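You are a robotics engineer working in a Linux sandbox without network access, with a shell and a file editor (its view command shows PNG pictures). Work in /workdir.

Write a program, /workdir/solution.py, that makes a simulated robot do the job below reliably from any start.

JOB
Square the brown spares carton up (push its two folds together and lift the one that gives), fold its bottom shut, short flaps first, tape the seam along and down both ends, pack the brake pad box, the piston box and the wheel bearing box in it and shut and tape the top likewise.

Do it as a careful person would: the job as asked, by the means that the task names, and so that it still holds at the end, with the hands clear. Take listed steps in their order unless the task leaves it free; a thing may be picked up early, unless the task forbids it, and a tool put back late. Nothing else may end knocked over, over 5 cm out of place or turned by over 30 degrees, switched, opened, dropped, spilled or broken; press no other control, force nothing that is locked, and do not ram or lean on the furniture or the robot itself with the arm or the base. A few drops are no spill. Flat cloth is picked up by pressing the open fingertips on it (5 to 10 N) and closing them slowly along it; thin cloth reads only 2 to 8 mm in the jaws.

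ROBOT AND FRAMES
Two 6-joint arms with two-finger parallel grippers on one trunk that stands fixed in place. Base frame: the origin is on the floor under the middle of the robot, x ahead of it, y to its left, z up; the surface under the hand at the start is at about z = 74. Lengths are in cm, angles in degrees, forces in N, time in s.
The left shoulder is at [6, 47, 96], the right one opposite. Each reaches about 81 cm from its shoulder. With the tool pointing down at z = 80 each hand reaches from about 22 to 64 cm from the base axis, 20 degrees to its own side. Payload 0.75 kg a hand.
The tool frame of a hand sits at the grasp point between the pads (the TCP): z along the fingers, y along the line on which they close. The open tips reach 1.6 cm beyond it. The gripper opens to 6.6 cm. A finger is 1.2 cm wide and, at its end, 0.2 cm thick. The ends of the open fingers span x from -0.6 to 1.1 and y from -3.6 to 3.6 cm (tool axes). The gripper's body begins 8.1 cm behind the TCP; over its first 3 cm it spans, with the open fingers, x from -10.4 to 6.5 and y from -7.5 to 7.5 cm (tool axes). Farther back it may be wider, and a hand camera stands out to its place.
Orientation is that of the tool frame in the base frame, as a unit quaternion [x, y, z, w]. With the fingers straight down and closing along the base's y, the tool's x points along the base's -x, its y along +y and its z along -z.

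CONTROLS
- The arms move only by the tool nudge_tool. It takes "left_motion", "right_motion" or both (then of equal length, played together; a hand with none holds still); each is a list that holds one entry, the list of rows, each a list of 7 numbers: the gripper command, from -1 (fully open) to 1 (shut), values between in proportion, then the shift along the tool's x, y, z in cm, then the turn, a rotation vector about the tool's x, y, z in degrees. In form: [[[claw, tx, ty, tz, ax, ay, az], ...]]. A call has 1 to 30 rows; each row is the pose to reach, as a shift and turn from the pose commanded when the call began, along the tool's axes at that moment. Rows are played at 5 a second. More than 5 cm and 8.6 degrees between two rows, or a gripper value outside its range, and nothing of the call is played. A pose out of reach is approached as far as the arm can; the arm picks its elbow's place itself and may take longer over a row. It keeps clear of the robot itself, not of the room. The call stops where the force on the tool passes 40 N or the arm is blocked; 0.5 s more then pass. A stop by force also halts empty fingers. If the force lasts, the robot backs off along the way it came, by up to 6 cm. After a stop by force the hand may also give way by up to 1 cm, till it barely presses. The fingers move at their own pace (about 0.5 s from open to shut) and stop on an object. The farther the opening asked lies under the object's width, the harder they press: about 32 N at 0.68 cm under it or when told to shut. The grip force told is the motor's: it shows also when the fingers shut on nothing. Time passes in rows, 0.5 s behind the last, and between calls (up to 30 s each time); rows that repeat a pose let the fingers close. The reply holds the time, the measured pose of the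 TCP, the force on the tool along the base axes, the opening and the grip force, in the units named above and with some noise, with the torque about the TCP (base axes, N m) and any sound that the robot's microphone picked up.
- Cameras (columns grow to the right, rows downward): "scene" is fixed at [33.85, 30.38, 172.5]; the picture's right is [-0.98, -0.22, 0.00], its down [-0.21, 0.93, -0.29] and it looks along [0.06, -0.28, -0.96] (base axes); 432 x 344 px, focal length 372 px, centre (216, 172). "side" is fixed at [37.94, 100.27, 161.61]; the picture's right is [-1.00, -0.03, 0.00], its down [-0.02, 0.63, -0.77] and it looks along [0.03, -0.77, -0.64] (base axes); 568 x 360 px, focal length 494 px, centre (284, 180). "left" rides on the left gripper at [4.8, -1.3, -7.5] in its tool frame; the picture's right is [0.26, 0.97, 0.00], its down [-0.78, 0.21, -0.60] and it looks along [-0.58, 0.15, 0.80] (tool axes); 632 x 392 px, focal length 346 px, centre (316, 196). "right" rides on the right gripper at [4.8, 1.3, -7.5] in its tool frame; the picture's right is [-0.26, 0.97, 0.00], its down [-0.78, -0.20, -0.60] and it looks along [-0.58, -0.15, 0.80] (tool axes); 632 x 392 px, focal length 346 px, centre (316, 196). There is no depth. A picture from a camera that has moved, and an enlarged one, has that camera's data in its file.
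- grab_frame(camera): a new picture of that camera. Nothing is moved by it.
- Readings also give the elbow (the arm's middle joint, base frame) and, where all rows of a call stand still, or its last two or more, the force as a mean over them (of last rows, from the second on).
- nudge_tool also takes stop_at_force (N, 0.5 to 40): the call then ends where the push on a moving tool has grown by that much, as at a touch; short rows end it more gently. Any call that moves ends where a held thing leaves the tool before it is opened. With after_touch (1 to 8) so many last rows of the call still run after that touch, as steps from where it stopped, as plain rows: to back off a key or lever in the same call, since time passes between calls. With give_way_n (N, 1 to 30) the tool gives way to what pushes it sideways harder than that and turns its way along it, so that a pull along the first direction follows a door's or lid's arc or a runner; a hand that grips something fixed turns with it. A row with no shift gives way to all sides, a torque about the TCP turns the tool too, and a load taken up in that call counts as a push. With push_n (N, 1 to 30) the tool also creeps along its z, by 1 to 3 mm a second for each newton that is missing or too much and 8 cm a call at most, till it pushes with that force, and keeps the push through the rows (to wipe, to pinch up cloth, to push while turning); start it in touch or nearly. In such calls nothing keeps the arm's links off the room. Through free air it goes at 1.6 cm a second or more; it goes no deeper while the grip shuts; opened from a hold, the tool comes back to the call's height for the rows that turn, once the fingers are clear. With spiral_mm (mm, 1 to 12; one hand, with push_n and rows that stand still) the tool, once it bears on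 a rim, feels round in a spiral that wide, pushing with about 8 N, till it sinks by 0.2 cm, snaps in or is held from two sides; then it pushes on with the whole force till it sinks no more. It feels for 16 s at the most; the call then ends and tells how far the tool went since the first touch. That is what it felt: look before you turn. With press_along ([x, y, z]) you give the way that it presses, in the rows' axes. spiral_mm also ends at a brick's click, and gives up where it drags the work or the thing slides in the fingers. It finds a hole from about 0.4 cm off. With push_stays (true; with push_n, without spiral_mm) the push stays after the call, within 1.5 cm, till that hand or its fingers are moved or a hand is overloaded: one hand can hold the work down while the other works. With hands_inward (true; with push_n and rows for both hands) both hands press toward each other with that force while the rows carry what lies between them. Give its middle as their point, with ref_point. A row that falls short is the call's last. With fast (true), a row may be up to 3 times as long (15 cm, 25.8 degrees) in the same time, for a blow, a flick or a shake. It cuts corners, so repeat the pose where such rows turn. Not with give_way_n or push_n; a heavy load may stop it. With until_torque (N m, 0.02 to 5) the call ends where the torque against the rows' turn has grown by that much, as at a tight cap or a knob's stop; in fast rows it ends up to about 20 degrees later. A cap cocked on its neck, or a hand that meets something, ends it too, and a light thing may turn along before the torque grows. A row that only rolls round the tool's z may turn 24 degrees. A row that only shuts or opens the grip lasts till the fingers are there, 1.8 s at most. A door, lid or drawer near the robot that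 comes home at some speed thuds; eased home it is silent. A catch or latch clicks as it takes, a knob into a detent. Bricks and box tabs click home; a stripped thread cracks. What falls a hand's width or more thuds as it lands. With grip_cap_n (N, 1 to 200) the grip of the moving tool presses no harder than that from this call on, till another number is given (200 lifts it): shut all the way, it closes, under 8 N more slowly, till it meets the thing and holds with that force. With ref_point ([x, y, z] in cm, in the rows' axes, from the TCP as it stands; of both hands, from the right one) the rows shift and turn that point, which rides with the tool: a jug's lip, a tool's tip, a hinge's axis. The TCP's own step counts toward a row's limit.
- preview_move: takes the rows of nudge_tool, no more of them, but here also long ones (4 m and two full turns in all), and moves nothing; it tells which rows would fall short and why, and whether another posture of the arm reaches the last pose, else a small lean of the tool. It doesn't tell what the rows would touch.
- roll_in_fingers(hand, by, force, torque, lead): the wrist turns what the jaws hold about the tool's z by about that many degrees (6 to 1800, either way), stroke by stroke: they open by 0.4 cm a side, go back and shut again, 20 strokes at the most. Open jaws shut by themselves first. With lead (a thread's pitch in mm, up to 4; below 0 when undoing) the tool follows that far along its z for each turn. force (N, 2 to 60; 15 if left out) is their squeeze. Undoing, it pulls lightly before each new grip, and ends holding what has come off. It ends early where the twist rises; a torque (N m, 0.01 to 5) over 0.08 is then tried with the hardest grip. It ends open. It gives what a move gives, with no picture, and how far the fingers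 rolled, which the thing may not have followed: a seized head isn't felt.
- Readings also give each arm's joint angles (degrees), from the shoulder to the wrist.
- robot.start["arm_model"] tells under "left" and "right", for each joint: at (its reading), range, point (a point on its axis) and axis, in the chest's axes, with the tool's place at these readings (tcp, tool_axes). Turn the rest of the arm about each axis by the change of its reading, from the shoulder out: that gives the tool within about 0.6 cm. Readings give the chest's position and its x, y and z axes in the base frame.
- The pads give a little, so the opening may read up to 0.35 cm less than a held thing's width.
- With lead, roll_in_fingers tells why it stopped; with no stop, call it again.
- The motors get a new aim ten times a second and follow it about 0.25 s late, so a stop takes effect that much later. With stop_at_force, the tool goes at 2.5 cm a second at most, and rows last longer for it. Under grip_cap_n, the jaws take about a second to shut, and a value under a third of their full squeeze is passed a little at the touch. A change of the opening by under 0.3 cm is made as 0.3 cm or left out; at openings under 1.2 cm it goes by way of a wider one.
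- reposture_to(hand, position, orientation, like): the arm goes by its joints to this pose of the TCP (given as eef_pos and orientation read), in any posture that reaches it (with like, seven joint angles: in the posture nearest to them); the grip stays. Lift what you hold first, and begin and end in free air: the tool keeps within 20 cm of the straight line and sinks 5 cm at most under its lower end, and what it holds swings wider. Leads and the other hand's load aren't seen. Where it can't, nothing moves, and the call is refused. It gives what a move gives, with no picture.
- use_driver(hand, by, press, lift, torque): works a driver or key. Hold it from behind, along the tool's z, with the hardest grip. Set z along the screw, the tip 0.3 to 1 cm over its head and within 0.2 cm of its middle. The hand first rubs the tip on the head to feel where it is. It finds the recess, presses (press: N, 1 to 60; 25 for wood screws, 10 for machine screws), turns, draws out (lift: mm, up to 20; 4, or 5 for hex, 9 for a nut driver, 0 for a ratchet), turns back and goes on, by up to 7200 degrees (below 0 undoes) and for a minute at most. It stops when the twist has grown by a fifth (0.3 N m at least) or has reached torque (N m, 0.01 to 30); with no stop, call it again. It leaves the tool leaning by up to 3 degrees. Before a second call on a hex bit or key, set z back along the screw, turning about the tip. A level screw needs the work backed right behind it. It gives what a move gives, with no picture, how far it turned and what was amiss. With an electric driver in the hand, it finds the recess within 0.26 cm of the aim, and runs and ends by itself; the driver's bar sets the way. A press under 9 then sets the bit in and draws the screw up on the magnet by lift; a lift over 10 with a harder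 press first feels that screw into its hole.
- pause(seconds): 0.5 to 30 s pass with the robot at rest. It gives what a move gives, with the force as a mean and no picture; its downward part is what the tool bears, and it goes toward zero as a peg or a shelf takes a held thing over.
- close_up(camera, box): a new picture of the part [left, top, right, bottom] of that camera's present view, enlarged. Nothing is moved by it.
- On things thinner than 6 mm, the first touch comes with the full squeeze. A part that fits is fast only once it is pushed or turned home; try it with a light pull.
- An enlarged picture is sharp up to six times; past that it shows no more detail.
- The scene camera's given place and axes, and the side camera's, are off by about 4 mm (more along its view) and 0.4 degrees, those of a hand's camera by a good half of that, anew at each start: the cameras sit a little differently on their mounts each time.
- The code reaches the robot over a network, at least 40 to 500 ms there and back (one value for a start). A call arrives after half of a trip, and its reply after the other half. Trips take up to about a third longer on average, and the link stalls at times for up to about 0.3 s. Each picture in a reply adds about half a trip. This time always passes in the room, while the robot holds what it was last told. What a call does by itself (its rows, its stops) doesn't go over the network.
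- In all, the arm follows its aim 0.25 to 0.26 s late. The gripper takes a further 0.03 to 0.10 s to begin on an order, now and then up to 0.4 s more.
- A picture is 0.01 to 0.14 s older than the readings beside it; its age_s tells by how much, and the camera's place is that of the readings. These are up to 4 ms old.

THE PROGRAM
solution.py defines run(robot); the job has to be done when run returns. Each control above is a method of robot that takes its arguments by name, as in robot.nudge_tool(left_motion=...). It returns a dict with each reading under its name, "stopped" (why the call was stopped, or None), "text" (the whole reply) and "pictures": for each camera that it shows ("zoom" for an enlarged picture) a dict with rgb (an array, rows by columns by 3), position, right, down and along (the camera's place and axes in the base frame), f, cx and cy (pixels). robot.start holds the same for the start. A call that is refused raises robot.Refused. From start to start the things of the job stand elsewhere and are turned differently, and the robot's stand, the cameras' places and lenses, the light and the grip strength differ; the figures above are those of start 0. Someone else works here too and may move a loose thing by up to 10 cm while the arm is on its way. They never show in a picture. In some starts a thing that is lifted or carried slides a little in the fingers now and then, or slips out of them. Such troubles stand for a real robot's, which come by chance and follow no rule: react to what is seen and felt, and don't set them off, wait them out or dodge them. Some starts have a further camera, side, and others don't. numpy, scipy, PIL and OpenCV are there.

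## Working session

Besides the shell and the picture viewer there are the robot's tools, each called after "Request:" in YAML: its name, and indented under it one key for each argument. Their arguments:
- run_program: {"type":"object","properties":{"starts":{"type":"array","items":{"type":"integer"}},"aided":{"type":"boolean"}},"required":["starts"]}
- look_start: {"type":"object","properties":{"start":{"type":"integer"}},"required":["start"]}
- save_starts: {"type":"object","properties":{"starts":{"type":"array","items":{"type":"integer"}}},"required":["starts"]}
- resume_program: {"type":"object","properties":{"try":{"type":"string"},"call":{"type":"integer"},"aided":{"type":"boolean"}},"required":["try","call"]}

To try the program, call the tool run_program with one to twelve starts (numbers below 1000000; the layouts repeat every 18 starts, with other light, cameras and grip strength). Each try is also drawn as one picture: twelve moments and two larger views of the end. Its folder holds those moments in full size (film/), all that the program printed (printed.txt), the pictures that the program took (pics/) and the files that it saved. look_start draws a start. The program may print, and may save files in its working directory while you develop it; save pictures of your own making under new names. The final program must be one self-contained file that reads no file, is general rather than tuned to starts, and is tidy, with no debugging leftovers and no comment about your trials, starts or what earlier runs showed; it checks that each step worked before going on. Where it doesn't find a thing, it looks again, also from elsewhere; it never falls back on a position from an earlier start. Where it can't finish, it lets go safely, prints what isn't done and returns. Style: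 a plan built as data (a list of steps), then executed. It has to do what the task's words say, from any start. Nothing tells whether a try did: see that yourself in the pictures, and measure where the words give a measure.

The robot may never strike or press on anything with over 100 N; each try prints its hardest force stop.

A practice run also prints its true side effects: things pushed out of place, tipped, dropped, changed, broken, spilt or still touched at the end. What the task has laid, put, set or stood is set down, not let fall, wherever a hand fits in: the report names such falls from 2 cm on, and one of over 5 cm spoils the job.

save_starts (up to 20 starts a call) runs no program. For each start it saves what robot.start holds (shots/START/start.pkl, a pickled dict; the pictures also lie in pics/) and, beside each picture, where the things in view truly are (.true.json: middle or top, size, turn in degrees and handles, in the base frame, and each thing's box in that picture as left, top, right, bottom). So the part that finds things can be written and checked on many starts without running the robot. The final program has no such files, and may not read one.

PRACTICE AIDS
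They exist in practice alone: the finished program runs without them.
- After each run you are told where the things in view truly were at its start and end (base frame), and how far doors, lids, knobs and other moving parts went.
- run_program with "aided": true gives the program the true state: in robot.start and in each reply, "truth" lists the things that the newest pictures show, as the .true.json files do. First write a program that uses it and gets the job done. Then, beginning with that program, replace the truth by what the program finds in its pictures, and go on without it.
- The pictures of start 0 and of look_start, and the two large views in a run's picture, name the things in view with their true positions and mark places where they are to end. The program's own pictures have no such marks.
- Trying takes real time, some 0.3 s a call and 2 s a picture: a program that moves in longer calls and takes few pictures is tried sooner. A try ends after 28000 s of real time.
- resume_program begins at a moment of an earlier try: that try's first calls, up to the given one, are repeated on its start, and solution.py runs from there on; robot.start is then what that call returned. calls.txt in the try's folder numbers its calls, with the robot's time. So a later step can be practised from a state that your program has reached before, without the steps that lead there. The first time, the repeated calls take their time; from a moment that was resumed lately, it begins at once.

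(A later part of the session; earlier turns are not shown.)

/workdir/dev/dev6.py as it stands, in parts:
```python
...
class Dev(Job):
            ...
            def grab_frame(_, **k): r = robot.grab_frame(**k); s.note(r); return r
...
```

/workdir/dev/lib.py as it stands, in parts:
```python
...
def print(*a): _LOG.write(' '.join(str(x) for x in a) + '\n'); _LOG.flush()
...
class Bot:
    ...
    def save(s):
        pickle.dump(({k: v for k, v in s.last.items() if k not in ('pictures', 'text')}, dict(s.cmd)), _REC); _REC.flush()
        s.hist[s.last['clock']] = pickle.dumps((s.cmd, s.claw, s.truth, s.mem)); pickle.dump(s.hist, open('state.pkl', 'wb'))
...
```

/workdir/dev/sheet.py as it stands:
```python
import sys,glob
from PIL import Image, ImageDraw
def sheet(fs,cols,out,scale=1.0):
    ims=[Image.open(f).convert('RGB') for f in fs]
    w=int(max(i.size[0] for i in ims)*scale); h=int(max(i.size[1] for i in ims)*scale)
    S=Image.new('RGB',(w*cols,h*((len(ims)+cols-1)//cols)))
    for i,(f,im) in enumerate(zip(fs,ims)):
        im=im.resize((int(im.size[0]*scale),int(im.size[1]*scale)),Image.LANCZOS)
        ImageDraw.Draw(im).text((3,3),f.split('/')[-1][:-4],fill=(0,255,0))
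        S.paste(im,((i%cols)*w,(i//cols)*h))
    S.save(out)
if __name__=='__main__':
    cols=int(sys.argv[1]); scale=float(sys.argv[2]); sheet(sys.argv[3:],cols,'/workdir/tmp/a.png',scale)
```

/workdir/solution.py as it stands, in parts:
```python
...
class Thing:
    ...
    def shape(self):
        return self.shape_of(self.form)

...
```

View /workdir/tmp/a.png

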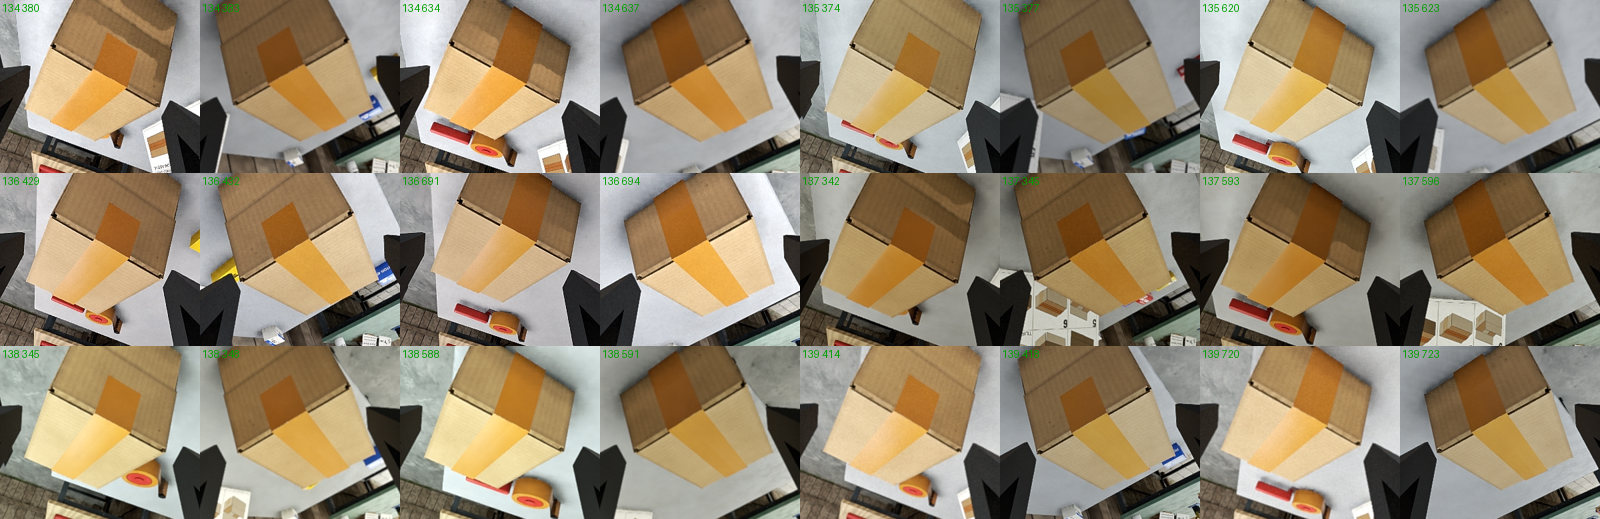

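Request:
run_program:
  starts: [140,141,142,143,144,145]

```text
start 140: the program ran to its end; ended at 1412 s after 563 calls; force stops 0; side effects: none; picture: runs/157_start140/film.png
truly, at the start (base frame, cm): brown spares carton middle [38.4, -17.4, 74.2], turned -108.0 degrees; brake pad box middle [53.7, 16.2, 75.5], turned -66.0 degrees; brown spares carton inside top [34.2, -16.0, 81.8], turned -108.0 degrees; piston box middle [35.0, 5.3, 76.6], turned 135.0 degrees; wheel bearing box middle [51.8, 4.1, 75.4], turned 164.0 degrees; brown spares carton back wall middle [33.9, -31.7, 75.1], turned to 178.0 degrees (shut 90.0, open 0.0); brown spares carton left wall middle [39.4, -14.5, 74.8], turned to 2.0 degrees (shut 90.0, open 0.0); brown spares carton back top flap middle [42.4, -34.3, 75.1], turned to 0.0 degrees (shut 90.0, open 0.0); brown spares carton front top flap middle [46.9, -20.1, 74.2], turned to 0.0 degrees (shut 90.0, open 0.0); brown spares carton left top flap middle [47.4, -17.1, 74.8], turned to 0.0 degrees (shut 90.0, open 0.0); brown spares carton right wall middle [33.0, -34.5, 74.4], turned to 2.0 degrees (shut 90.0, open 0.0); brown spares carton back bottom flap middle [25.4, -29.0, 75.1], turned to 0.0 degrees (shut 90.0, open 0.0); brown spares carton right top flap middle [41.1, -37.1, 74.4], turned to -0.0 degrees (shut 90.0, open 0.0); brown spares carton front bottom flap middle [30.0, -14.7, 74.2], turned to 0.0 degrees (shut 90.0, open 0.0); brown spares carton left bottom flap middle [31.3, -11.9, 74.8], turned to 0.0 degrees (shut 90.0, open 0.0); brown spares carton right bottom flap middle [24.9, -32.0, 74.4], turned to -0.0 degrees (shut 90.0, open 0.0)
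truly, at the end (base frame, cm): brown spares carton middle [46.8, -16.9, 79.2], turned -101.0 degrees; brake pad box middle [41.2, -12.1, 76.2], turned 26.0 degrees; brown spares carton inside top [39.3, -15.4, 74.8], turned -101.0 degrees; piston box middle [40.5, -20.2, 77.3], turned 126.0 degrees; wheel bearing box middle [41.6, -11.8, 79.1], turned -155.0 degrees; brown spares carton right top flap middle [38.0, -22.2, 83.9], turned to 90.0 degrees (shut 90.0, open 0.0); brown spares carton back top flap middle [35.4, -14.8, 84.3], turned to 90.2 degrees (shut 90.0, open 0.0); brown spares carton right wall middle [37.2, -26.0, 79.2], turned to 89.7 degrees (shut 90.0, open 0.0); brown spares carton front top flap middle [43.0, -16.2, 84.3], turned to 90.3 degrees (shut 90.0, open 0.0); brown spares carton back wall middle [31.7, -14.1, 79.2], turned to 90.3 degrees (shut 90.0, open 0.0); brown spares carton left top flap middle [40.5, -8.7, 83.9], turned to 90.0 degrees (shut 90.0, open 0.0); brown spares carton right bottom flap middle [38.0, -22.2, 74.5], turned to 89.7 degrees (shut 90.0, open 0.0); brown spares carton back bottom flap middle [35.4, -14.8, 74.2], turned to 90.0 degrees (shut 90.0, open 0.0); brown spares carton front bottom flap middle [43.0, -16.2, 74.2], turned to 90.0 degrees (shut 90.0, open 0.0); brown spares carton left wall middle [41.2, -5.0, 79.2], turned to 89.7 degrees (shut 90.0, open 0.0); brown spares carton left bottom flap middle [40.5, -8.7, 74.5], turned to 89.7 degrees (shut 90.0, open 0.0)
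truly, parts that move: brown spares carton back wall turns from 90 (shut) to 0 (open) degrees: 178 at the start, 45 to 178 on the way, 90.3 at the end; brown spares carton left wall turns from 90 (shut) to 0 (open) degrees: 2 at the start, 2 to 135 on the way, 89.7 at the end; brown spares carton back top flap turns from 90 (shut) to 0 (open) degrees: 0 at the start, -0.9 to 90.3 on the way, 90.2 at the end; brown spares carton front top flap turns from 90 (shut) to 0 (open) degrees: 0 at the start, -2.7 to 90.3 on the way, 90.3 at the end; brown spares carton left top flap turns from 90 (shut) to 0 (open) degrees: 0 at the start, 0 to 111.6 on the way, 90 at the end; brown spares carton right wall turns from 90 (shut) to 0 (open) degrees: 2 at the start, 2 to 135 on the way, 89.7 at the end; brown spares carton back bottom flap turns from 90 (shut) to 0 (open) degrees: 0 at the start, 0 to 90.4 on the way, 90 at the end; brown spares carton right top flap turns from 90 (shut) to 0 (open) degrees: -0 at the start, -0 to 112.1 on the way, 90 at the end
The job is done.

start 141: the program ran to its end; ended at 1123 s after 469 calls; force stops 0; side effects: none; picture: runs/157_start141/film.png
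truly, at the start (base frame, cm): brown spares carton middle [32.6, -14.2, 74.2], turned -94.0 degrees; brake pad box middle [41.7, 5.9, 75.5], turned 36.0 degrees; brown spares carton inside top [28.1, -13.8, 81.8], turned -94.0 degrees; piston box middle [31.5, 15.6, 76.6], turned 107.0 degrees; wheel bearing box middle [55.3, 13.9, 75.4], turned 169.0 degrees; brown spares carton left wall middle [32.8, -11.1, 74.8], turned to 2.0 degrees (shut 90.0, open 0.0); brown spares carton left top flap middle [41.2, -11.7, 74.8], turned to 0.0 degrees (shut 90.0, open 0.0); brown spares carton left bottom flap middle [24.3, -10.6, 74.8], turned to 0.0 degrees (shut 90.0, open 0.0); brown spares carton front top flap middle [41.4, -14.8, 74.2], turned to 0.0 degrees (shut 90.0, open 0.0); brown spares carton front bottom flap middle [23.7, -13.5, 74.2], turned to 0.0 degrees (shut 90.0, open 0.0); brown spares carton back wall middle [31.5, -29.1, 75.1], turned to 178.0 degrees (shut 90.0, open 0.0); brown spares carton back bottom flap middle [22.7, -28.5, 75.1], turned to 0.0 degrees (shut 90.0, open 0.0); brown spares carton back top flap middle [40.4, -29.7, 75.1], turned to 0.0 degrees (shut 90.0, open 0.0)
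truly, at the end (base frame, cm): brown spares carton middle [39.9, 10.2, 84.3], turned -78.0 degrees; brake pad box middle [30.3, 20.0, 75.5], turned -90.0 degrees; brown spares carton inside top [37.0, 2.1, 86.6], turned -78.0 degrees; piston box middle [36.2, 31.2, 76.6], turned 1.0 degrees; wheel bearing box middle [52.1, 17.5, 75.4], turned 119.0 degrees; brown spares carton left wall middle [40.8, 5.7, 94.6], turned to 72.4 degrees (shut 90.0, open 0.0); brown spares carton left bottom flap middle [32.5, 4.0, 94.5], turned to 0.5 degrees (shut 90.0, open 0.0); brown spares carton front bottom flap middle [31.2, 8.3, 84.3], turned to 1.2 degrees (shut 90.0, open 0.0); brown spares carton left top flap middle [49.1, 7.5, 94.5], turned to 1.1 degrees (shut 90.0, open 0.0); brown spares carton front top flap middle [48.6, 12.0, 84.3], turned to -0.0 degrees (shut 90.0, open 0.0); brown spares carton back bottom flap middle [34.3, -6.7, 84.4], turned to 0.2 degrees (shut 90.0, open 0.0); brown spares carton back wall middle [43.0, -4.9, 84.4], turned to 107.6 degrees (shut 90.0, open 0.0); red tape gun middle [44.4, -53.5, 76.9], turned 0.0 degrees; brown spares carton back top flap middle [51.7, -3.0, 84.4], turned to 1.2 degrees (shut 90.0, open 0.0); brown spares carton right bottom flap middle [33.7, -2.2, 74.3], turned to 1.3 degrees (shut 90.0, open 0.0); leaflet middle [69.9, -18.5, 87.3], turned -78.0 degrees
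truly, parts that move: brown spares carton left wall turns from 90 (shut) to 0 (open) degrees: 2 at the start, 2 to 95 on the way, 72.4 at the end; brown spares carton left top flap turns from 90 (shut) to 0 (open) degrees: 0 at the start, 0 to 1.2 on the way, 1.1 at the end; brown spares carton left bottom flap turns from 90 (shut) to 0 (open) degrees: 0 at the start, 0 to 0.5 on the way, 0.5 at the end; brown spares carton front top flap turns from 90 (shut) to 0 (open) degrees: 0 at the start, 0 to 0 on the way, -0 at the end; brown spares carton front bottom flap turns from 90 (shut) to 0 (open) degrees: 0 at the start, 0 to 1.3 on the way, 1.2 at the end; brown spares carton back wall turns from 90 (shut) to 0 (open) degrees: 178 at the start, 85 to 178 on the way, 107.6 at the end; brown spares carton back bottom flap turns from 90 (shut) to 0 (open) degrees: 0 at the start, 0 to 0.2 on the way, 0.2 at the end; brown spares carton back top flap turns from 90 (shut) to 0 (open) degrees: 0 at the start, 0 to 3.4 on the way, 1.2 at the end
Trouble at "square the carton up": stopped in row 4 (left hand): the force on the tool changed by as much as was asked; the commanded pose now lies on the row's line, as far along as the tool got
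Trouble at "square the carton up": the carton was not found
Trouble at "square the carton up": the carton was not found
Trouble at "square the carton up": the carton was not found
Trouble at "square the carton up": the carton was not found
Trouble at "square the carton up": the carton was not found
Trouble at "square the carton up": the carton was not found
Trouble at "square the carton up": the carton was not found
Not done: square the carton up; stand it bottom up; fold its bottom shut; tape its bottom; turn it over; pack the brake pad box; pack the piston box; pack the wheel bearing box; fold its top shut; tape its top; take the hands away

start 142: the program ran to its end; ended at 1321 s after 588 calls; force stops 0; side effects: none; picture: runs/157_start142/film.png
truly, at the start (base frame, cm): brown spares carton middle [40.5, -11.3, 74.2], turned -71.0 degrees; brake pad box middle [48.1, 10.2, 75.5], turned -47.0 degrees; brown spares carton inside top [36.3, -12.7, 81.8], turned -71.0 degrees; piston box middle [50.6, 28.9, 76.6], turned -120.0 degrees; wheel bearing box middle [31.8, 26.4, 75.4], turned 34.0 degrees; brown spares carton back bottom flap middle [36.9, -28.3, 75.1], turned to 0.0 degrees (shut 90.0, open 0.0); brown spares carton front bottom flap middle [32.1, -14.1, 74.2], turned to 0.0 degrees (shut 90.0, open 0.0); brown spares carton left bottom flap middle [31.5, -11.1, 74.8], turned to 0.0 degrees (shut 90.0, open 0.0); brown spares carton back wall middle [45.3, -25.5, 75.1], turned to 178.0 degrees (shut 90.0, open 0.0); brown spares carton left wall middle [39.6, -8.4, 74.8], turned to 2.0 degrees (shut 90.0, open 0.0); brown spares carton right bottom flap middle [38.3, -31.0, 74.4], turned to -0.0 degrees (shut 90.0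, open 0.0); brown spares carton right wall middle [46.3, -28.3, 74.4], turned to 2.0 degrees (shut 90.0, open 0.0); brown spares carton back top flap middle [53.8, -22.6, 75.1], turned to 0.0 degrees (shut 90.0, open 0.0); brown spares carton front top flap middle [49.0, -8.4, 74.2], turned to 0.0 degrees (shut 90.0, open 0.0); brown spares carton left top flap middle [47.6, -5.7, 74.8], turned to 0.0 degrees (shut 90.0, open 0.0); brown spares carton right top flap middle [54.3, -25.6, 74.4], turned to -0.0 degrees (shut 90.0, open 0.0)
truly, at the end (base frame, cm): brown spares carton middle [47.0, -17.0, 79.2], turned -100.0 degrees; brake pad box middle [41.3, -12.3, 76.2], turned 28.0 degrees; brown spares carton inside top [39.4, -15.6, 74.8], turned -100.0 degrees; piston box middle [40.4, -20.9, 77.3], turned 127.0 degrees; wheel bearing box middle [41.8, -12.4, 79.1], turned 26.0 degrees; brown spares carton right top flap middle [38.2, -22.4, 83.9], turned to 90.0 degrees (shut 90.0, open 0.0); brown spares carton back top flap middle [35.6, -15.0, 84.3], turned to 90.3 degrees (shut 90.0, open 0.0); brown spares carton right wall middle [37.5, -26.2, 79.2], turned to 89.6 degrees (shut 90.0, open 0.0); brown spares carton front top flap middle [43.2, -16.3, 84.3], turned to 90.3 degrees (shut 90.0, open 0.0); brown spares carton back wall middle [31.8, -14.3, 79.2], turned to 90.3 degrees (shut 90.0, open 0.0); brown spares carton left top flap middle [40.6, -8.9, 83.9], turned to 90.0 degrees (shut 90.0, open 0.0); brown spares carton back bottom flap middle [35.6, -15.0, 74.2], turned to 90.0 degrees (shut 90.0, open 0.0); brown spares carton front bottom flap middle [43.2, -16.3, 74.2], turned to 90.0 degrees (shut 90.0, open 0.0); red tape gun middle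 [43.4, -48.2, 76.9], turned -1.0 degrees; brown spares carton left wall middle [41.3, -5.1, 79.2], turned to 89.6 degrees (shut 90.0, open 0.0); brown spares carton left bottom flap middle [40.6, -8.9, 74.5], turned to 89.7 degrees (shut 90.0, open 0.0)
truly, parts that move: brown spares carton back bottom flap turns from 90 (shut) to 0 (open) degrees: 0 at the start, 0 to 90.3 on the way, 90 at the end; brown spares carton front bottom flap turns from 90 (shut) to 0 (open) degrees: 0 at the start, 0 to 90.3 on the way, 90 at the end; brown spares carton left bottom flap turns from 90 (shut) to 0 (open) degrees: 0 at the start, 0 to 114.7 on the way, 89.7 at the end; brown spares carton back wall turns from 90 (shut) to 0 (open) degrees: 178 at the start, 45.2 to 178 on the way, 90.3 at the end; brown spares carton left wall turns from 90 (shut) to 0 (open) degrees: 2 at the start, 2 to 134.8 on the way, 89.6 at the end; brown spares carton right bottom flap turns from 90 (shut) to 0 (open) degrees: -0 at the start, -0 to 114.8 on the way, 89.7 at the end; brown spares carton right wall turns from 90 (shut) to 0 (open) degrees: 2 at the start, 2 to 134.8 on the way, 89.6 at the end; brown spares carton back top flap turns from 90 (shut) to 0 (open) degrees: 0 at the start, -0.6 to 90.3 on the way, 90.3 at the end
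Trouble at "pack the brake pad box": the brake pad box is not where it was seen
The job is done.

start 143: the program ran to its end; ended at 1570 s after 563 calls; force stops 0; side effects: none; picture: runs/157_start143/film.png
truly, at the start (base frame, cm): brown spares carton middle [46.5, -11.1, 74.2], turned -84.0 degrees; brake pad box middle [30.4, 4.0, 75.5], turned 178.0 degrees; brown spares carton inside top [42.0, -11.5, 81.8], turned -84.0 degrees; piston box middle [33.1, 23.8, 76.6], turned -157.0 degrees; wheel bearing box middle [46.4, 8.3, 75.4], turned 114.0 degrees; brown spares carton left bottom flap middle [37.7, -8.9, 74.8], turned to 0.0 degrees (shut 90.0, open 0.0); brown spares carton front bottom flap middle [37.6, -11.9, 74.2], turned to 0.0 degrees (shut 90.0, open 0.0); brown spares carton back bottom flap middle [39.1, -26.9, 75.1], turned to 0.0 degrees (shut 90.0, open 0.0); brown spares carton right bottom flap middle [39.7, -29.8, 74.4], turned to -0.0 degrees (shut 90.0, open 0.0); brown spares carton left wall middle [46.2, -8.1, 74.8], turned to 2.0 degrees (shut 90.0, open 0.0); brown spares carton back wall middle [47.9, -26.0, 75.1], turned to 178.0 degrees (shut 90.0, open 0.0); brown spares carton right wall middle [48.2, -29.0, 74.4], turned to 2.0 degrees (shut 90.0, open 0.0); brown spares carton left top flap middle [54.6, -7.3, 74.8], turned to 0.0 degrees (shut 90.0, open 0.0); brown spares carton front top flap middle [55.3, -10.2, 74.2], turned to 0.0 degrees (shut 90.0, open 0.0); brown spares carton back top flap middle [56.7, -25.2, 75.1], turned to 0.0 degrees (shut 90.0, open 0.0); brown spares carton right top flap middle [56.6, -28.2, 74.4], turned to -0.0 degrees (shut 90.0, open 0.0)
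truly, at the end (base frame, cm): brown spares carton middle [47.1, -17.3, 79.2], turned -100.0 degrees; brake pad box middle [41.8, -12.4, 76.2], turned -153.0 degrees; brown spares carton inside top [39.6, -16.0, 74.8], turned -100.0 degrees; piston box middle [40.7, -21.2, 77.3], turned 127.0 degrees; wheel bearing box middle [41.7, -12.7, 79.1], turned -155.0 degrees; brown spares carton right top flap middle [38.4, -22.7, 83.9], turned to 90.0 degrees (shut 90.0, open 0.0); brown spares carton back top flap middle [35.8, -15.3, 84.3], turned to 90.3 degrees (shut 90.0, open 0.0); brown spares carton right wall middle [37.7, -26.5, 79.2], turned to 89.9 degrees (shut 90.0, open 0.0); brown spares carton front top flap middle [43.4, -16.7, 84.3], turned to 90.3 degrees (shut 90.0, open 0.0); brown spares carton back wall middle [32.0, -14.6, 79.2], turned to 90.1 degrees (shut 90.0, open 0.0); brown spares carton left top flap middle [40.8, -9.2, 83.9], turned to 90.0 degrees (shut 90.0, open 0.0); brown spares carton right bottom flap middle [38.4, -22.7, 74.5], turned to 89.7 degrees (shut 90.0, open 0.0); brown spares carton back bottom flap middle [35.8, -15.3, 74.2], turned to 90.0 degrees (shut 90.0, open 0.0); brown spares carton front bottom flap middle [43.4, -16.7, 74.2], turned to 90.0 degrees (shut 90.0, open 0.0); brown spares carton left wall middle [41.4, -5.5, 79.2], turned to 89.9 degrees (shut 90.0, open 0.0); brown spares carton left bottom flap middle [40.8, -9.2, 74.5], turned to 89.7 degrees (shut 90.0, open 0.0)
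truly, parts that move: brown spares carton left bottom flap turns from 90 (shut) to 0 (open) degrees: 0 at the start, 0 to 113.5 on the way, 89.7 at the end; brown spares carton front bottom flap turns from 90 (shut) to 0 (open) degrees: 0 at the start, 0 to 90.3 on the way, 90 at the end; brown spares carton back bottom flap turns from 90 (shut) to 0 (open) degrees: 0 at the start, 0 to 90.4 on the way, 90 at the end; brown spares carton right bottom flap turns from 90 (shut) to 0 (open) degrees: -0 at the start, -0 to 112.4 on the way, 89.7 at the end; brown spares carton left wall turns from 90 (shut) to 0 (open) degrees: 2 at the start, 2 to 134 on the way, 89.9 at the end; brown spares carton back wall turns from 90 (shut) to 0 (open) degrees: 178 at the start, 46 to 178 on the way, 90.1 at the end; brown spares carton right wall turns from 90 (shut) to 0 (open) degrees: 2 at the start, 2 to 134 on the way, 89.9 at the end; brown spares carton left top flap turns from 90 (shut) to 0 (open) degrees: 0 at the start, 0 to 111.2 on the way, 90 at the end
The job is done.

start 144: the program ran to its end; ended at 1286 s after 577 calls; force stops 0; side effects: none; picture: runs/157_start144/film.png
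truly, at the start (base frame, cm): brown spares carton middle [44.7, -6.8, 74.2], turned -95.0 degrees; brake pad box middle [35.7, 30.8, 75.5], turned -66.0 degrees; brown spares carton inside top [40.2, -6.5, 81.8], turned -95.0 degrees; piston box middle [56.8, 17.9, 76.6], turned -100.0 degrees; wheel bearing box middle [49.8, 30.1, 75.4], turned -20.0 degrees; brown spares carton left bottom flap middle [36.5, -3.1, 74.8], turned to 0.0 degrees (shut 90.0, open 0.0); brown spares carton front bottom flap middle [35.8, -6.1, 74.2], turned to 0.0 degrees (shut 90.0, open 0.0); brown spares carton left wall middle [44.9, -3.8, 74.8], turned to 2.0 degrees (shut 90.0, open 0.0); brown spares carton back bottom flap middle [34.5, -21.0, 75.1], turned to 0.0 degrees (shut 90.0, open 0.0); brown spares carton back wall middle [43.3, -21.8, 75.1], turned to 178.0 degrees (shut 90.0, open 0.0); brown spares carton left top flap middle [53.4, -4.6, 74.8], turned to 0.0 degrees (shut 90.0, open 0.0); brown spares carton front top flap middle [53.5, -7.6, 74.2], turned to 0.0 degrees (shut 90.0, open 0.0); brown spares carton back top flap middle [52.2, -22.6, 75.1], turned to 0.0 degrees (shut 90.0, open 0.0); leaflet middle [71.5, -12.5, 87.3], turned -109.0 degrees; red tape gun middle [44.4, -43.5, 76.9], turned 0.0 degrees
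truly, at the end (base frame, cm): brown spares carton middle [47.0, -17.3, 79.2], turned -101.0 degrees; brake pad box middle [42.3, -11.9, 76.2], turned -154.0 degrees; brown spares carton inside top [39.4, -15.8, 74.8], turned -101.0 degrees; piston box middle [40.7, -20.8, 77.3], turned -53.0 degrees; wheel bearing box middle [42.3, -11.8, 79.1], turned 25.0 degrees; brown spares carton right top flap middle [38.1, -22.5, 83.9], turned to 90.0 degrees (shut 90.0, open 0.0); brown spares carton back top flap middle [35.6, -15.0, 84.3], turned to 90.3 degrees (shut 90.0, open 0.0); brown spares carton right wall middle [37.3, -26.3, 79.2], turned to 89.8 degrees (shut 90.0, open 0.0); brown spares carton front top flap middle [43.2, -16.5, 84.3], turned to 90.3 degrees (shut 90.0, open 0.0); brown spares carton back wall middle [31.9, -14.3, 79.2], turned to 90.2 degrees (shut 90.0, open 0.0); brown spares carton left top flap middle [40.8, -9.1, 83.9], turned to 90.0 degrees (shut 90.0, open 0.0); red tape gun middle [43.6, -41.9, 76.9], turned 1.0 degrees; brown spares carton back bottom flap middle [35.6, -15.0, 74.2], turned to 90.0 degrees (shut 90.0, open 0.0); brown spares carton front bottom flap middle [43.2, -16.5, 74.2], turned to 90.0 degrees (shut 90.0, open 0.0); brown spares carton left wall middle [41.5, -5.3, 79.2], turned to 89.8 degrees (shut 90.0, open 0.0); brown spares carton left bottom flap middle [40.8, -9.1, 74.5], turned to 89.7 degrees (shut 90.0, open 0.0)
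truly, parts that move: brown spares carton left bottom flap turns from 90 (shut) to 0 (open) degrees: 0 at the start, 0 to 112.9 on the way, 89.7 at the end; brown spares carton front bottom flap turns from 90 (shut) to 0 (open) degrees: 0 at the start, 0 to 90.3 on the way, 90 at the end; brown spares carton left wall turns from 90 (shut) to 0 (open) degrees: 2 at the start, 2 to 133.5 on the way, 89.8 at the end; brown spares carton back bottom flap turns from 90 (shut) to 0 (open) degrees: 0 at the start, 0 to 90.3 on the way, 90 at the end; brown spares carton back wall turns from 90 (shut) to 0 (open) degrees: 178 at the start, 46.5 to 178 on the way, 90.2 at the end; brown spares carton left top flap turns from 90 (shut) to 0 (open) degrees: 0 at the start, 0 to 109.6 on the way, 90 at the end; brown spares carton front top flap turns from 90 (shut) to 0 (open) degrees: 0 at the start, -2.3 to 90.3 on the way, 90.3 at the end; brown spares carton back top flap turns from 90 (shut) to 0 (open) degrees: 0 at the start, -1.7 to 90.3 on the way, 90.3 at the end
The job is done.

start 145: the program ran to its end; ended at 1586 s after 638 calls; force stops 0; side effects: none; picture: runs/157_start145/film.png
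truly, at the start (base frame, cm): brown spares carton middle [44.7, -5.0, 74.2], turned -83.0 degrees; brake pad box middle [33.9, 24.3, 75.5], turned 130.0 degrees; brown spares carton inside top [40.3, -5.5, 81.8], turned -83.0 degrees; piston box middle [46.4, 15.0, 76.6], turned -125.0 degrees; wheel bearing box middle [60.1, 16.8, 75.4], turned -154.0 degrees; brown spares carton front bottom flap middle [35.9, -6.1, 74.2], turned to 0.0 degrees (shut 90.0, open 0.0); brown spares carton left bottom flap middle [35.9, -3.0, 74.8], turned to 0.0 degrees (shut 90.0, open 0.0); brown spares carton back bottom flap middle [37.8, -20.9, 75.1], turned to 0.0 degrees (shut 90.0, open 0.0); brown spares carton left wall middle [44.3, -2.0, 74.8], turned to 2.0 degrees (shut 90.0, open 0.0); brown spares carton right bottom flap middle [38.5, -23.9, 74.4], turned to -0.0 degrees (shut 90.0, open 0.0); brown spares carton back wall middle [46.6, -19.8, 75.1], turned to 178.0 degrees (shut 90.0, open 0.0); brown spares carton right wall middle [47.0, -22.8, 74.4], turned to 2.0 degrees (shut 90.0, open 0.0); brown spares carton left top flap middle [52.8, -0.9, 74.8], turned to 0.0 degrees (shut 90.0, open 0.0); brown spares carton front top flap middle [53.5, -3.8, 74.2], turned to 0.0 degrees (shut 90.0, open 0.0); brown spares carton back top flap middle [55.4, -18.7, 75.1], turned to 0.0 degrees (shut 90.0, open 0.0); brown spares carton right top flap middle [55.4, -21.8, 74.4], turned to -0.0 degrees (shut 90.0, open 0.0)
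truly, at the end (base frame, cm): brown spares carton middle [47.7, -17.7, 79.2], turned -101.0 degrees; brake pad box middle [42.1, -12.3, 76.2], turned 25.0 degrees; brown spares carton inside top [40.1, -16.3, 74.8], turned -101.0 degrees; piston box middle [41.3, -21.3, 77.3], turned 127.0 degrees; wheel bearing box middle [42.3, -12.5, 79.1], turned -156.0 degrees; brown spares carton right top flap middle [38.8, -23.1, 83.9], turned to 90.0 degrees (shut 90.0, open 0.0); brown spares carton back top flap middle [36.3, -15.6, 84.3], turned to 90.0 degrees (shut 90.0, open 0.0); brown spares carton right wall middle [38.1, -26.8, 79.2], turned to 89.6 degrees (shut 90.0, open 0.0); brown spares carton front top flap middle [43.9, -17.0, 84.3], turned to 90.3 degrees (shut 90.0, open 0.0); brown spares carton back wall middle [32.5, -14.9, 79.2], turned to 90.4 degrees (shut 90.0, open 0.0); brown spares carton left top flap middle [41.4, -9.6, 83.9], turned to 90.0 degrees (shut 90.0, open 0.0); brown spares carton back bottom flap middle [36.3, -15.6, 74.2], turned to 90.0 degrees (shut 90.0, open 0.0); brown spares carton front bottom flap middle [43.9, -17.0, 74.2], turned to 90.0 degrees (shut 90.0, open 0.0); red tape gun middle [49.2, -44.2, 76.9], turned 1.0 degrees; brown spares carton left wall middle [42.1, -5.8, 79.2], turned to 89.6 degrees (shut 90.0, open 0.0); brown spares carton left bottom flap middle [41.4, -9.6, 74.5], turned to 89.7 degrees (shut 90.0, open 0.0)
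truly, parts that move: brown spares carton front bottom flap turns from 90 (shut) to 0 (open) degrees: 0 at the start, 0 to 90.3 on the way, 90 at the end; brown spares carton left bottom flap turns from 90 (shut) to 0 (open) degrees: 0 at the start, 0 to 114.6 on the way, 89.7 at the end; brown spares carton back bottom flap turns from 90 (shut) to 0 (open) degrees: 0 at the start, 0 to 90.4 on the way, 90 at the end; brown spares carton left wall turns from 90 (shut) to 0 (open) degrees: 2 at the start, 2 to 135 on the way, 89.6 at the end; brown spares carton right bottom flap turns from 90 (shut) to 0 (open) degrees: -0 at the start, -0 to 114.8 on the way, 89.7 at the end; brown spares carton back wall turns from 90 (shut) to 0 (open) degrees: 178 at the start, 45 to 178 on the way, 90.4 at the end; brown spares carton right wall turns from 90 (shut) to 0 (open) degrees: 2 at the start, 2 to 135 on the way, 89.6 at the end; brown spares carton left top flap turns from 90 (shut) to 0 (open) degrees: 0 at the start, 0 to 115 on the way, 90 at the end
Trouble at "square the carton up": stopped in row 4 (left hand): the held thing left the tool; the commanded pose is now the measured one
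Trouble at "tape its top": stopped in row 8 (right hand): the held thing left the tool; the commanded pose is now the measured one
The job is done.
```

```bash
cd /workdir
awk '$2>230 && $2<460 {printf "%s:%s:%s ", $1,$2,substr($4,1,1)}' runs/157_start141/calls.txt; ls runs/157_start141/film; ls runs/157_start141/pics | grep png | awk -F_ '$1>130 && $1<215' | tr '\n' ' '; sed -n 110,266p src/b_arm.py
```

```text
114:230.3:n 115:231.1:n 116:232.0:n 117:232.8:n 118:232.9:g 119:233.1:g 120:237.0:n 121:241.3:n 122:243.5:n 123:247.1:n 124:247.9:n 125:248.0:g 126:250.2:n 127:251.0:n 128:251.1:g 129:255.0:n 130:261.3:n 131:262.1:n 132:262.9:n 133:263.8:n 134:263.9:g 135:264.1:g 136:265.8:n 137:267.3:n 138:270.1:n 139:272.4:n 140:275.4:n 141:280.9:n 142:282.6:n 143:284.6:n 144:286.6:n 145:287.9:n 146:293.8:n 147:294.6:n 148:294.7:g 149:299.5:n 150:300.3:n 151:300.4:g 152:310.2:n 153:311.2:n 154:312.0:n 155:312.1:g 156:317.2:n 157:318.1:n 158:318.2:g 159:327.0:n 160:327.8:n 161:327.9:g 162:334.7:n 163:335.8:n 164:336.6:n 165:336.7:g 166:338.3:n 167:339.1:n 168:339.2:g 169:341.9:n 170:342.7:n 171:342.9:g 172:345.8:n 173:346.7:n 174:346.8:g 175:357.9:n 176:358.7:n 177:358.8:g 178:361.6:n 179:362.4:n 180:362.6:g 181:364.7:n 182:365.6:n 183:365.7:g 184:368.0:n 185:368.9:n 186:369.0:g 187:372.9:n 188:373.8:n 189:373.9:g 190:405.9:n 191:407.9:n 192:412.6:n 193:413.4:n 194:413.5:g 195:416.1:n 196:416.9:n 197:417.0:g 198:428.0:n 199:430.6:n 200:431.4:n 201:431.6:g 202:434.9:n 203:435.8:n 204:435.9:g 205:444.9:n 206:445.8:n 207:445.9:g 208:452.8:n 209:453.8:n 210:454.6:n 211:454.8:g 212:456.3:n 213:457.2:n 214:457.4:g 00_0s.png
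01_40s.png
02_70s.png
03_111s.png
04_169s.png
05_244s.png
06_310s.png
07_453s.png
08_681s.png
09_899s.png
10_1001s.png
11_1123s.png
131_left.png 138_left.png 145_right.png 146_left.png 153_left.png 156_right.png 163_left.png 164_right.png 179_left.png 182_right.png 187_left.png 190_right.png 194_right.png 198_left.png 201_left.png 204_left.png 208_right.png 211_right.png 214_right.png 
class Rig:
    """Both arms: turns waypoints into calls and keeps the books on what was commanded."""

    def __init__(self, robot):
        self.robot, self.heard = robot, ''
        self.arms = {hand: Arm(hand) for hand in HANDS}
        self.take(robot.start)
        for arm in self.arms.values():
            self.resync(arm)

    def take(self, reply):
        self.reply = reply
        self.heard += str(reply.get('heard') or '')
        for hand, arm in self.arms.items():
            angles = reply[hand + '_joint angles']
            rough = vec(*angles[:2], *angles[3:])
            p, R = self.read_pose(hand)
            exact = arm.nearest(p + arm.shift, R, rough)
            arm.read = exact if exact is not None and np.abs(exact - rough).max() < 0.6 else rough
        return reply

    def read_pose(self, hand):
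        return vec(*self.reply[hand + '_eef_pos']), Rotation.from_quat(self.reply[hand + '_orientation']).as_matrix()

    def resync(self, arm):
        arm.sent, arm.aim = self.read_pose(arm.name), arm.joints
        arm.trim, arm.lean, arm.force = np.zeros(6), np.zeros(6), np.zeros(3)

    def astray(self, hand):
        """How far a hand's working point stands from where it was sent."""
        arm = self.arms[hand]
        p, R = arm.pose_of(arm.aim)
        return arm.point(arm.at) - p - R @ arm.at

    def width(self, hand):
        return self.reply[hand + '_gripper_width']

    def rows_through(self, paths, speed, spin, begin=None):
        """For each hand the rows (joints, claw, force, at) through its waypoints; the hands keep in step."""
        rows = {hand: [] for hand in paths}
        now = {hand: (arm.aim if begin is None else begin, arm.claw, arm.force, arm.at)
               for hand, arm in self.arms.items() if hand in paths}
        for leg in range(max(map(len, paths.values()))):
            legs, count = {}, 1
            for hand, ways in paths.items():
                way = ways[leg] if leg < len(ways) else Way(None, force=now[hand][2], at=now[hand][3])
                at = np.zeros(3) if way.at is None else way.at
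                p, R = self.arms[hand].pose_of(now[hand][0])
                start = p + R @ at
                shift = np.zeros(3) if way.p is None else way.p - start
                twist = np.zeros(3) if way.R is None else turn_of(way.R @ R.T)
                travel = np.linalg.norm(shift) + np.linalg.norm(at) * math.radians(np.linalg.norm(twist))
                count = max(count, math.ceil(travel / speed), math.ceil(np.linalg.norm(twist) / spin))
                legs[hand] = way, at, start, R, shift, twist
            for hand, (way, at, start, R, shift, twist) in legs.items():
                arm, (q, claw, force, _) = self.arms[hand], now[hand]
                claw = claw if way.claw is None else way.claw
                goal = np.zeros(3) if way.force is None else way.force
                for k in np.arange(1, count + 1) / count:
                    axes = turn_by(k * twist) @ R
                    q = arm.nearest(start + k * shift - axes @ at, axes, q)
                    if q is None or arm.room(q) < 1.5:
                        raise NoRoom(f'the {hand} arm cannot reach {np.round(start + k * shift)}')
                    rows[hand].append((q, claw, force + k * (goal - force), at))
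                now[hand] = rows[hand][-1]
        return rows

    def move(self, paths, speed=3.0, spin=6.0, hold=0, **options):
        """Moves the hands through their waypoints, in cm and degrees a row."""
        rows = self.rows_through(paths, speed, spin)
        self.play({hand: steps + steps[-1:] * hold for hand, steps in rows.items()}, **options)

    def glide(self, hand, goals, step=4.0):
        """Turns the joints evenly from goal to goal, which is safe where the wrist passes through straight."""
        arm, rows = self.arms[hand], []
        q = arm.aim
        for goal in np.atleast_2d(goals):
            count = max(1, math.ceil(np.abs(goal - q).max() / step))
            rows += [(q + k / count * (goal - q), arm.claw, np.zeros(3), np.zeros(3)) for k in range(1, count + 1)]
            q = goal
        self.play({hand: rows})

    def play(self, rows, **options):
        poses = {}
        for hand, steps in rows.items():
            arm, poses[hand] = self.arms[hand], []
            for q, claw, force, at in steps:
                arm.lean = np.clip(arm.lean + (q - arm.aim) / 0.08, -1, 1)
                arm.aim, arm.claw, arm.force, arm.at = q, claw, force, at
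                poses[hand].append((*arm.command_for(q, arm.lean, force, at), claw))
        self.send(poses, **options)

    def send(self, poses, **options):
        """Sends commanded poses, split where a step would be too long for one row."""
        steps, last = [], {hand: self.arms[hand].sent for hand in poses}
        for row in zip(*poses.values()):
            goal = dict(zip(poses, row))
            twist = {hand: turn_of(goal[hand][1] @ last[hand][1].T) for hand in goal}
            count = math.ceil(max(max(np.linalg.norm(goal[hand][0] - last[hand][0]) / 4.8,
                                      np.linalg.norm(twist[hand]) / 8.3, 0.1) for hand in goal))
            for k in np.arange(1, count + 1) / count:
                steps.append({hand: (last[hand][0] + k * (p - last[hand][0]), turn_by(k * twist[hand]) @ last[hand][1], claw)
                              for hand, (p, _, claw) in goal.items()})
            last = goal
        for first in range(0, len(steps), 30):
            batch, motion = steps[first:first + 30], {}
            for hand in poses:
                p0, R0 = self.arms[hand].sent
                motion[hand + '_motion'] = [[[float(v) for v in (claw, *R0.T @ (p - p0), *turn_of(R0.T @ R))]
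                                             for p, R, claw in (step[hand] for step in batch)]]
                self.arms[hand].sent = batch[-1][hand][:2]
            reply = self.take(self.robot.nudge_tool(**motion, **options))
            if 'thing left' in str(reply['stopped']) and not any(self.arms[hand].hold for hand in poses):
                return self.go_on(steps[first + int(re.search(r'row (\d+)', reply['text'])[1]) - 1:], options)
            if reply['stopped'] or 'out of reach' in reply['text']:
                for hand in HANDS if reply['stopped'] else poses:
                    self.resync(self.arms[hand])
                raise Trouble(reply['stopped']) if reply['stopped'] else FellShort('a move was out of reach')

    def go_on(self, steps, options):
        """Takes up a move that was stopped because something that both fingers merely touched has left them."""
        poses = {hand: [step.get(hand, (*arm.sent, arm.claw)) for step in steps] for hand, arm in self.arms.items()}
        for hand, arm in self.arms.items():
            arm.sent = self.read_pose(hand)
        self.send(poses, **options)

    def settle(self, *hands, within=0.15, tries=3):
        """Trims the commands of hands in free air until they stand where they were sent."""
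        for _ in range(tries):
            rows = {}
            for hand in hands:
                arm = self.arms[hand]
                if np.linalg.norm(self.astray(hand)) > within:
                    miss = arm.aim - arm.joints
                    onward = miss * arm.lean > 0
                    arm.trim = arm.trim + np.where(onward, 0.8, 0.5) * miss
                    arm.lean = np.where(np.abs(miss) > 0.1, np.sign(miss), arm.lean)
                    rows[hand] = [(arm.aim, arm.claw, arm.force, arm.at)]
            if not rows:
                return
            self.play(rows)

    def swing(self, hand, q):
        """Takes an arm by its joints to the true joint angles q."""
        arm = self.arms[hand]
        arm.trim, arm.force, arm.at = np.zeros(6), np.zeros(3), np.zeros(3)
        arm.lean = np.clip((q - arm.aim) / 0.08, -1, 1)
        p, R = arm.command_for(q, arm.lean, arm.force, arm.at)
        like = [float(v) for v in (*q[:2], 0, *q[2:])]
        reply = self.take(self.robot.reposture_to(hand=hand, position=p.tolist(), like=like,
                                                  orientation=Rotation.from_matrix(R).as_quat().tolist()))
        arm.sent, arm.aim = (p, R), q
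        if reply['stopped'] or np.abs(arm.joints - q).max() > 8:
            self.resync(arm)
            raise Trouble(f'the {hand} arm did not reach its posture')
```

```bash
cd /workdir && cat > dev/peek.py <<'EOF'
from PIL import Image
def run(robot):
    r=robot.start; L=open('log.txt','w')
    print({k:r[k] for k in r if k.endswith(('eef_pos','contact_force','width')) or k in('clock','stopped')},file=L)
    ims=[]; T={}
    for c in ('scene','side','left','right'):
        try: g=robot.grab_frame(camera=c)
        except robot.Refused: continue
        p=g['pictures'][c]
        for t in g.get('truth',[]): T[t['name']]=t
        if c in('scene','side'):
            import numpy as np
            d=np.array([40,-9,82])-p['position']; z=d@p['along']; u=p['cx']+p['f']*(d@p['right'])/z; v=p['cy']+p['f']*(d@p['down'])/z; H,W=p['rgb'].shape[:2]; q=22*p['f']/z
            p=robot.close_up(camera=c,box=[int(x) for x in (max(0,u-q*W/H),max(0,v-q),min(W,u+q*W/H),min(H,v+q))])['pictures']['zoom']
        Image.fromarray(p['rgb']).save(f'k_{c}.png')
    for n,t in T.items():
        if 'flap' not in n: print(n,t.get('centre'),t.get('yaw'),t.get('now'),file=L)
EOF
cp dev/peek.py solution.py
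```

```text
(no output)
```

Request:
resume_program:
  try: "157_start141"
  call: 142
  aided: true

```text
start 141: the program ran to its end; ended at 284 s after 6 calls; force stops 0; side effects: spares carton right is still touched; spares carton left is still touched; picture: runs/158_start141/film.png
truly, at the start (base frame, cm): brown spares carton middle [32.6, -14.2, 74.2], turned -94.0 degrees; brake pad box middle [41.7, 5.9, 75.5], turned 36.0 degrees; brown spares carton inside top [28.1, -13.8, 81.8], turned -94.0 degrees; piston box middle [31.5, 15.6, 76.6], turned 107.0 degrees; wheel bearing box middle [55.3, 13.9, 75.4], turned 169.0 degrees; brown spares carton left wall middle [32.8, -11.1, 74.8], turned to 2.0 degrees (shut 90.0, open 0.0); brown spares carton left top flap middle [41.2, -11.7, 74.8], turned to 0.0 degrees (shut 90.0, open 0.0); brown spares carton left bottom flap middle [24.3, -10.6, 74.8], turned to 0.0 degrees (shut 90.0, open 0.0); brown spares carton front top flap middle [41.4, -14.8, 74.2], turned to 0.0 degrees (shut 90.0, open 0.0); brown spares carton front bottom flap middle [23.7, -13.5, 74.2], turned to 0.0 degrees (shut 90.0, open 0.0); brown spares carton back wall middle [31.5, -29.1, 75.1], turned to 178.0 degrees (shut 90.0, open 0.0); brown spares carton back bottom flap middle [22.7, -28.5, 75.1], turned to 0.0 degrees (shut 90.0, open 0.0); brown spares carton back top flap middle [40.4, -29.7, 75.1], turned to 0.0 degrees (shut 90.0, open 0.0)
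truly, at the end (base frame, cm): brown spares carton middle [40.4, -2.6, 74.6], turned -92.0 degrees; brake pad box middle [30.3, 20.0, 75.5], turned -90.0 degrees; piston box middle [36.2, 31.2, 76.6], turned 1.0 degrees; wheel bearing box middle [52.1, 17.5, 75.4], turned 119.0 degrees; brown spares carton left wall middle [40.8, 8.4, 82.6], turned to 94.9 degrees (shut 90.0, open 0.0); brown spares carton right wall middle [40.1, -12.9, 81.9], turned to 94.9 degrees (shut 90.0, open 0.0); brown spares carton left top flap middle [49.3, 8.1, 82.6], turned to 0.0 degrees (shut 90.0, open 0.0); brown spares carton back wall middle [40.4, -1.9, 89.9], turned to 85.1 degrees (shut 90.0, open 0.0); brown spares carton left bottom flap middle [32.3, 8.7, 82.7], turned to 0.3 degrees (shut 90.0, open 0.0); brown spares carton right top flap middle [48.6, -13.2, 81.8], turned to -0.0 degrees (shut 90.0, open 0.0); brown spares carton right bottom flap middle [31.6, -12.6, 81.9], turned to -0.0 degrees (shut 90.0, open 0.0); brown spares carton back top flap middle [49.3, -2.2, 89.9], turned to 0.0 degrees (shut 90.0, open 0.0); brown spares carton front top flap middle [49.3, -2.9, 74.6], turned to 0.0 degrees (shut 90.0, open 0.0); brown spares carton back bottom flap middle [31.6, -1.6, 89.9], turned to 0.0 degrees (shut 90.0, open 0.0); brown spares carton front bottom flap middle [31.5, -2.3, 74.6], turned to 0.0 degrees (shut 90.0, open 0.0); leaflet middle [69.8, -18.5, 87.3], turned -78.0 degrees
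truly, parts that move: brown spares carton left wall turns from 90 (shut) to 0 (open) degrees: 2 at the start, 2 to 95 on the way, 94.9 at the end; brown spares carton left top flap turns from 90 (shut) to 0 (open) degrees: 0 at the start, 0 to 0 on the way, 0 at the end; brown spares carton left bottom flap turns from 90 (shut) to 0 (open) degrees: 0 at the start, 0 to 0.3 on the way, 0.3 at the end; brown spares carton front top flap turns from 90 (shut) to 0 (open) degrees: 0 at the start, 0 to 0 on the way, 0 at the end; brown spares carton front bottom flap turns from 90 (shut) to 0 (open) degrees: 0 at the start, 0 to 0 on the way, 0 at the end; brown spares carton back wall turns from 90 (shut) to 0 (open) degrees: 178 at the start, 85 to 178 on the way, 85.1 at the end; brown spares carton back bottom flap turns from 90 (shut) to 0 (open) degrees: 0 at the start, 0 to 0 on the way, 0 at the end; brown spares carton back top flap turns from 90 (shut) to 0 (open) degrees: 0 at the start, 0 to 0 on the way, 0 at the end
```

```bash
cd /workdir && cp old/final_156.py solution.py; cat runs/158_start141/log.txt; python3 dev/sheet.py 2 0.8 runs/158_start141/k_*.png
```

```text
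{'stopped': "stopped in row 4 (left hand): the force on the tool changed by as much as was asked; the commanded pose now lies on the row's line, as far along as the tool got", 'clock': 282.6, 'left_eef_pos': [42.47, 10.24, 75.61], 'left_contact_force': [0.1, 1.8, 3.4], 'left_gripper_width': 0.0, 'right_eef_pos': [40.56, -13.58, 90.4], 'right_contact_force': [1.3, 0.1, 3.9], 'right_gripper_width': 0.0}
brown spares carton [40.4, -2.6, 74.6] -92.0 None
brake pad box [30.3, 20.0, 75.5] -90.0 None
brown spares carton inside None -92.0 None
piston box [36.2, 31.2, 76.6] 1.0 None
wheel bearing box [52.1, 17.5, 75.4] 119.0 None
brown spares carton left wall [40.8, 8.4, 82.6] None 94.9
brown spares carton back wall [40.4, -1.9, 89.9] None 85.1
leaflet [69.8, -18.5, 87.3] -78.0 None
brown spares carton right wall [40.1, -12.9, 81.9] None 94.9
```

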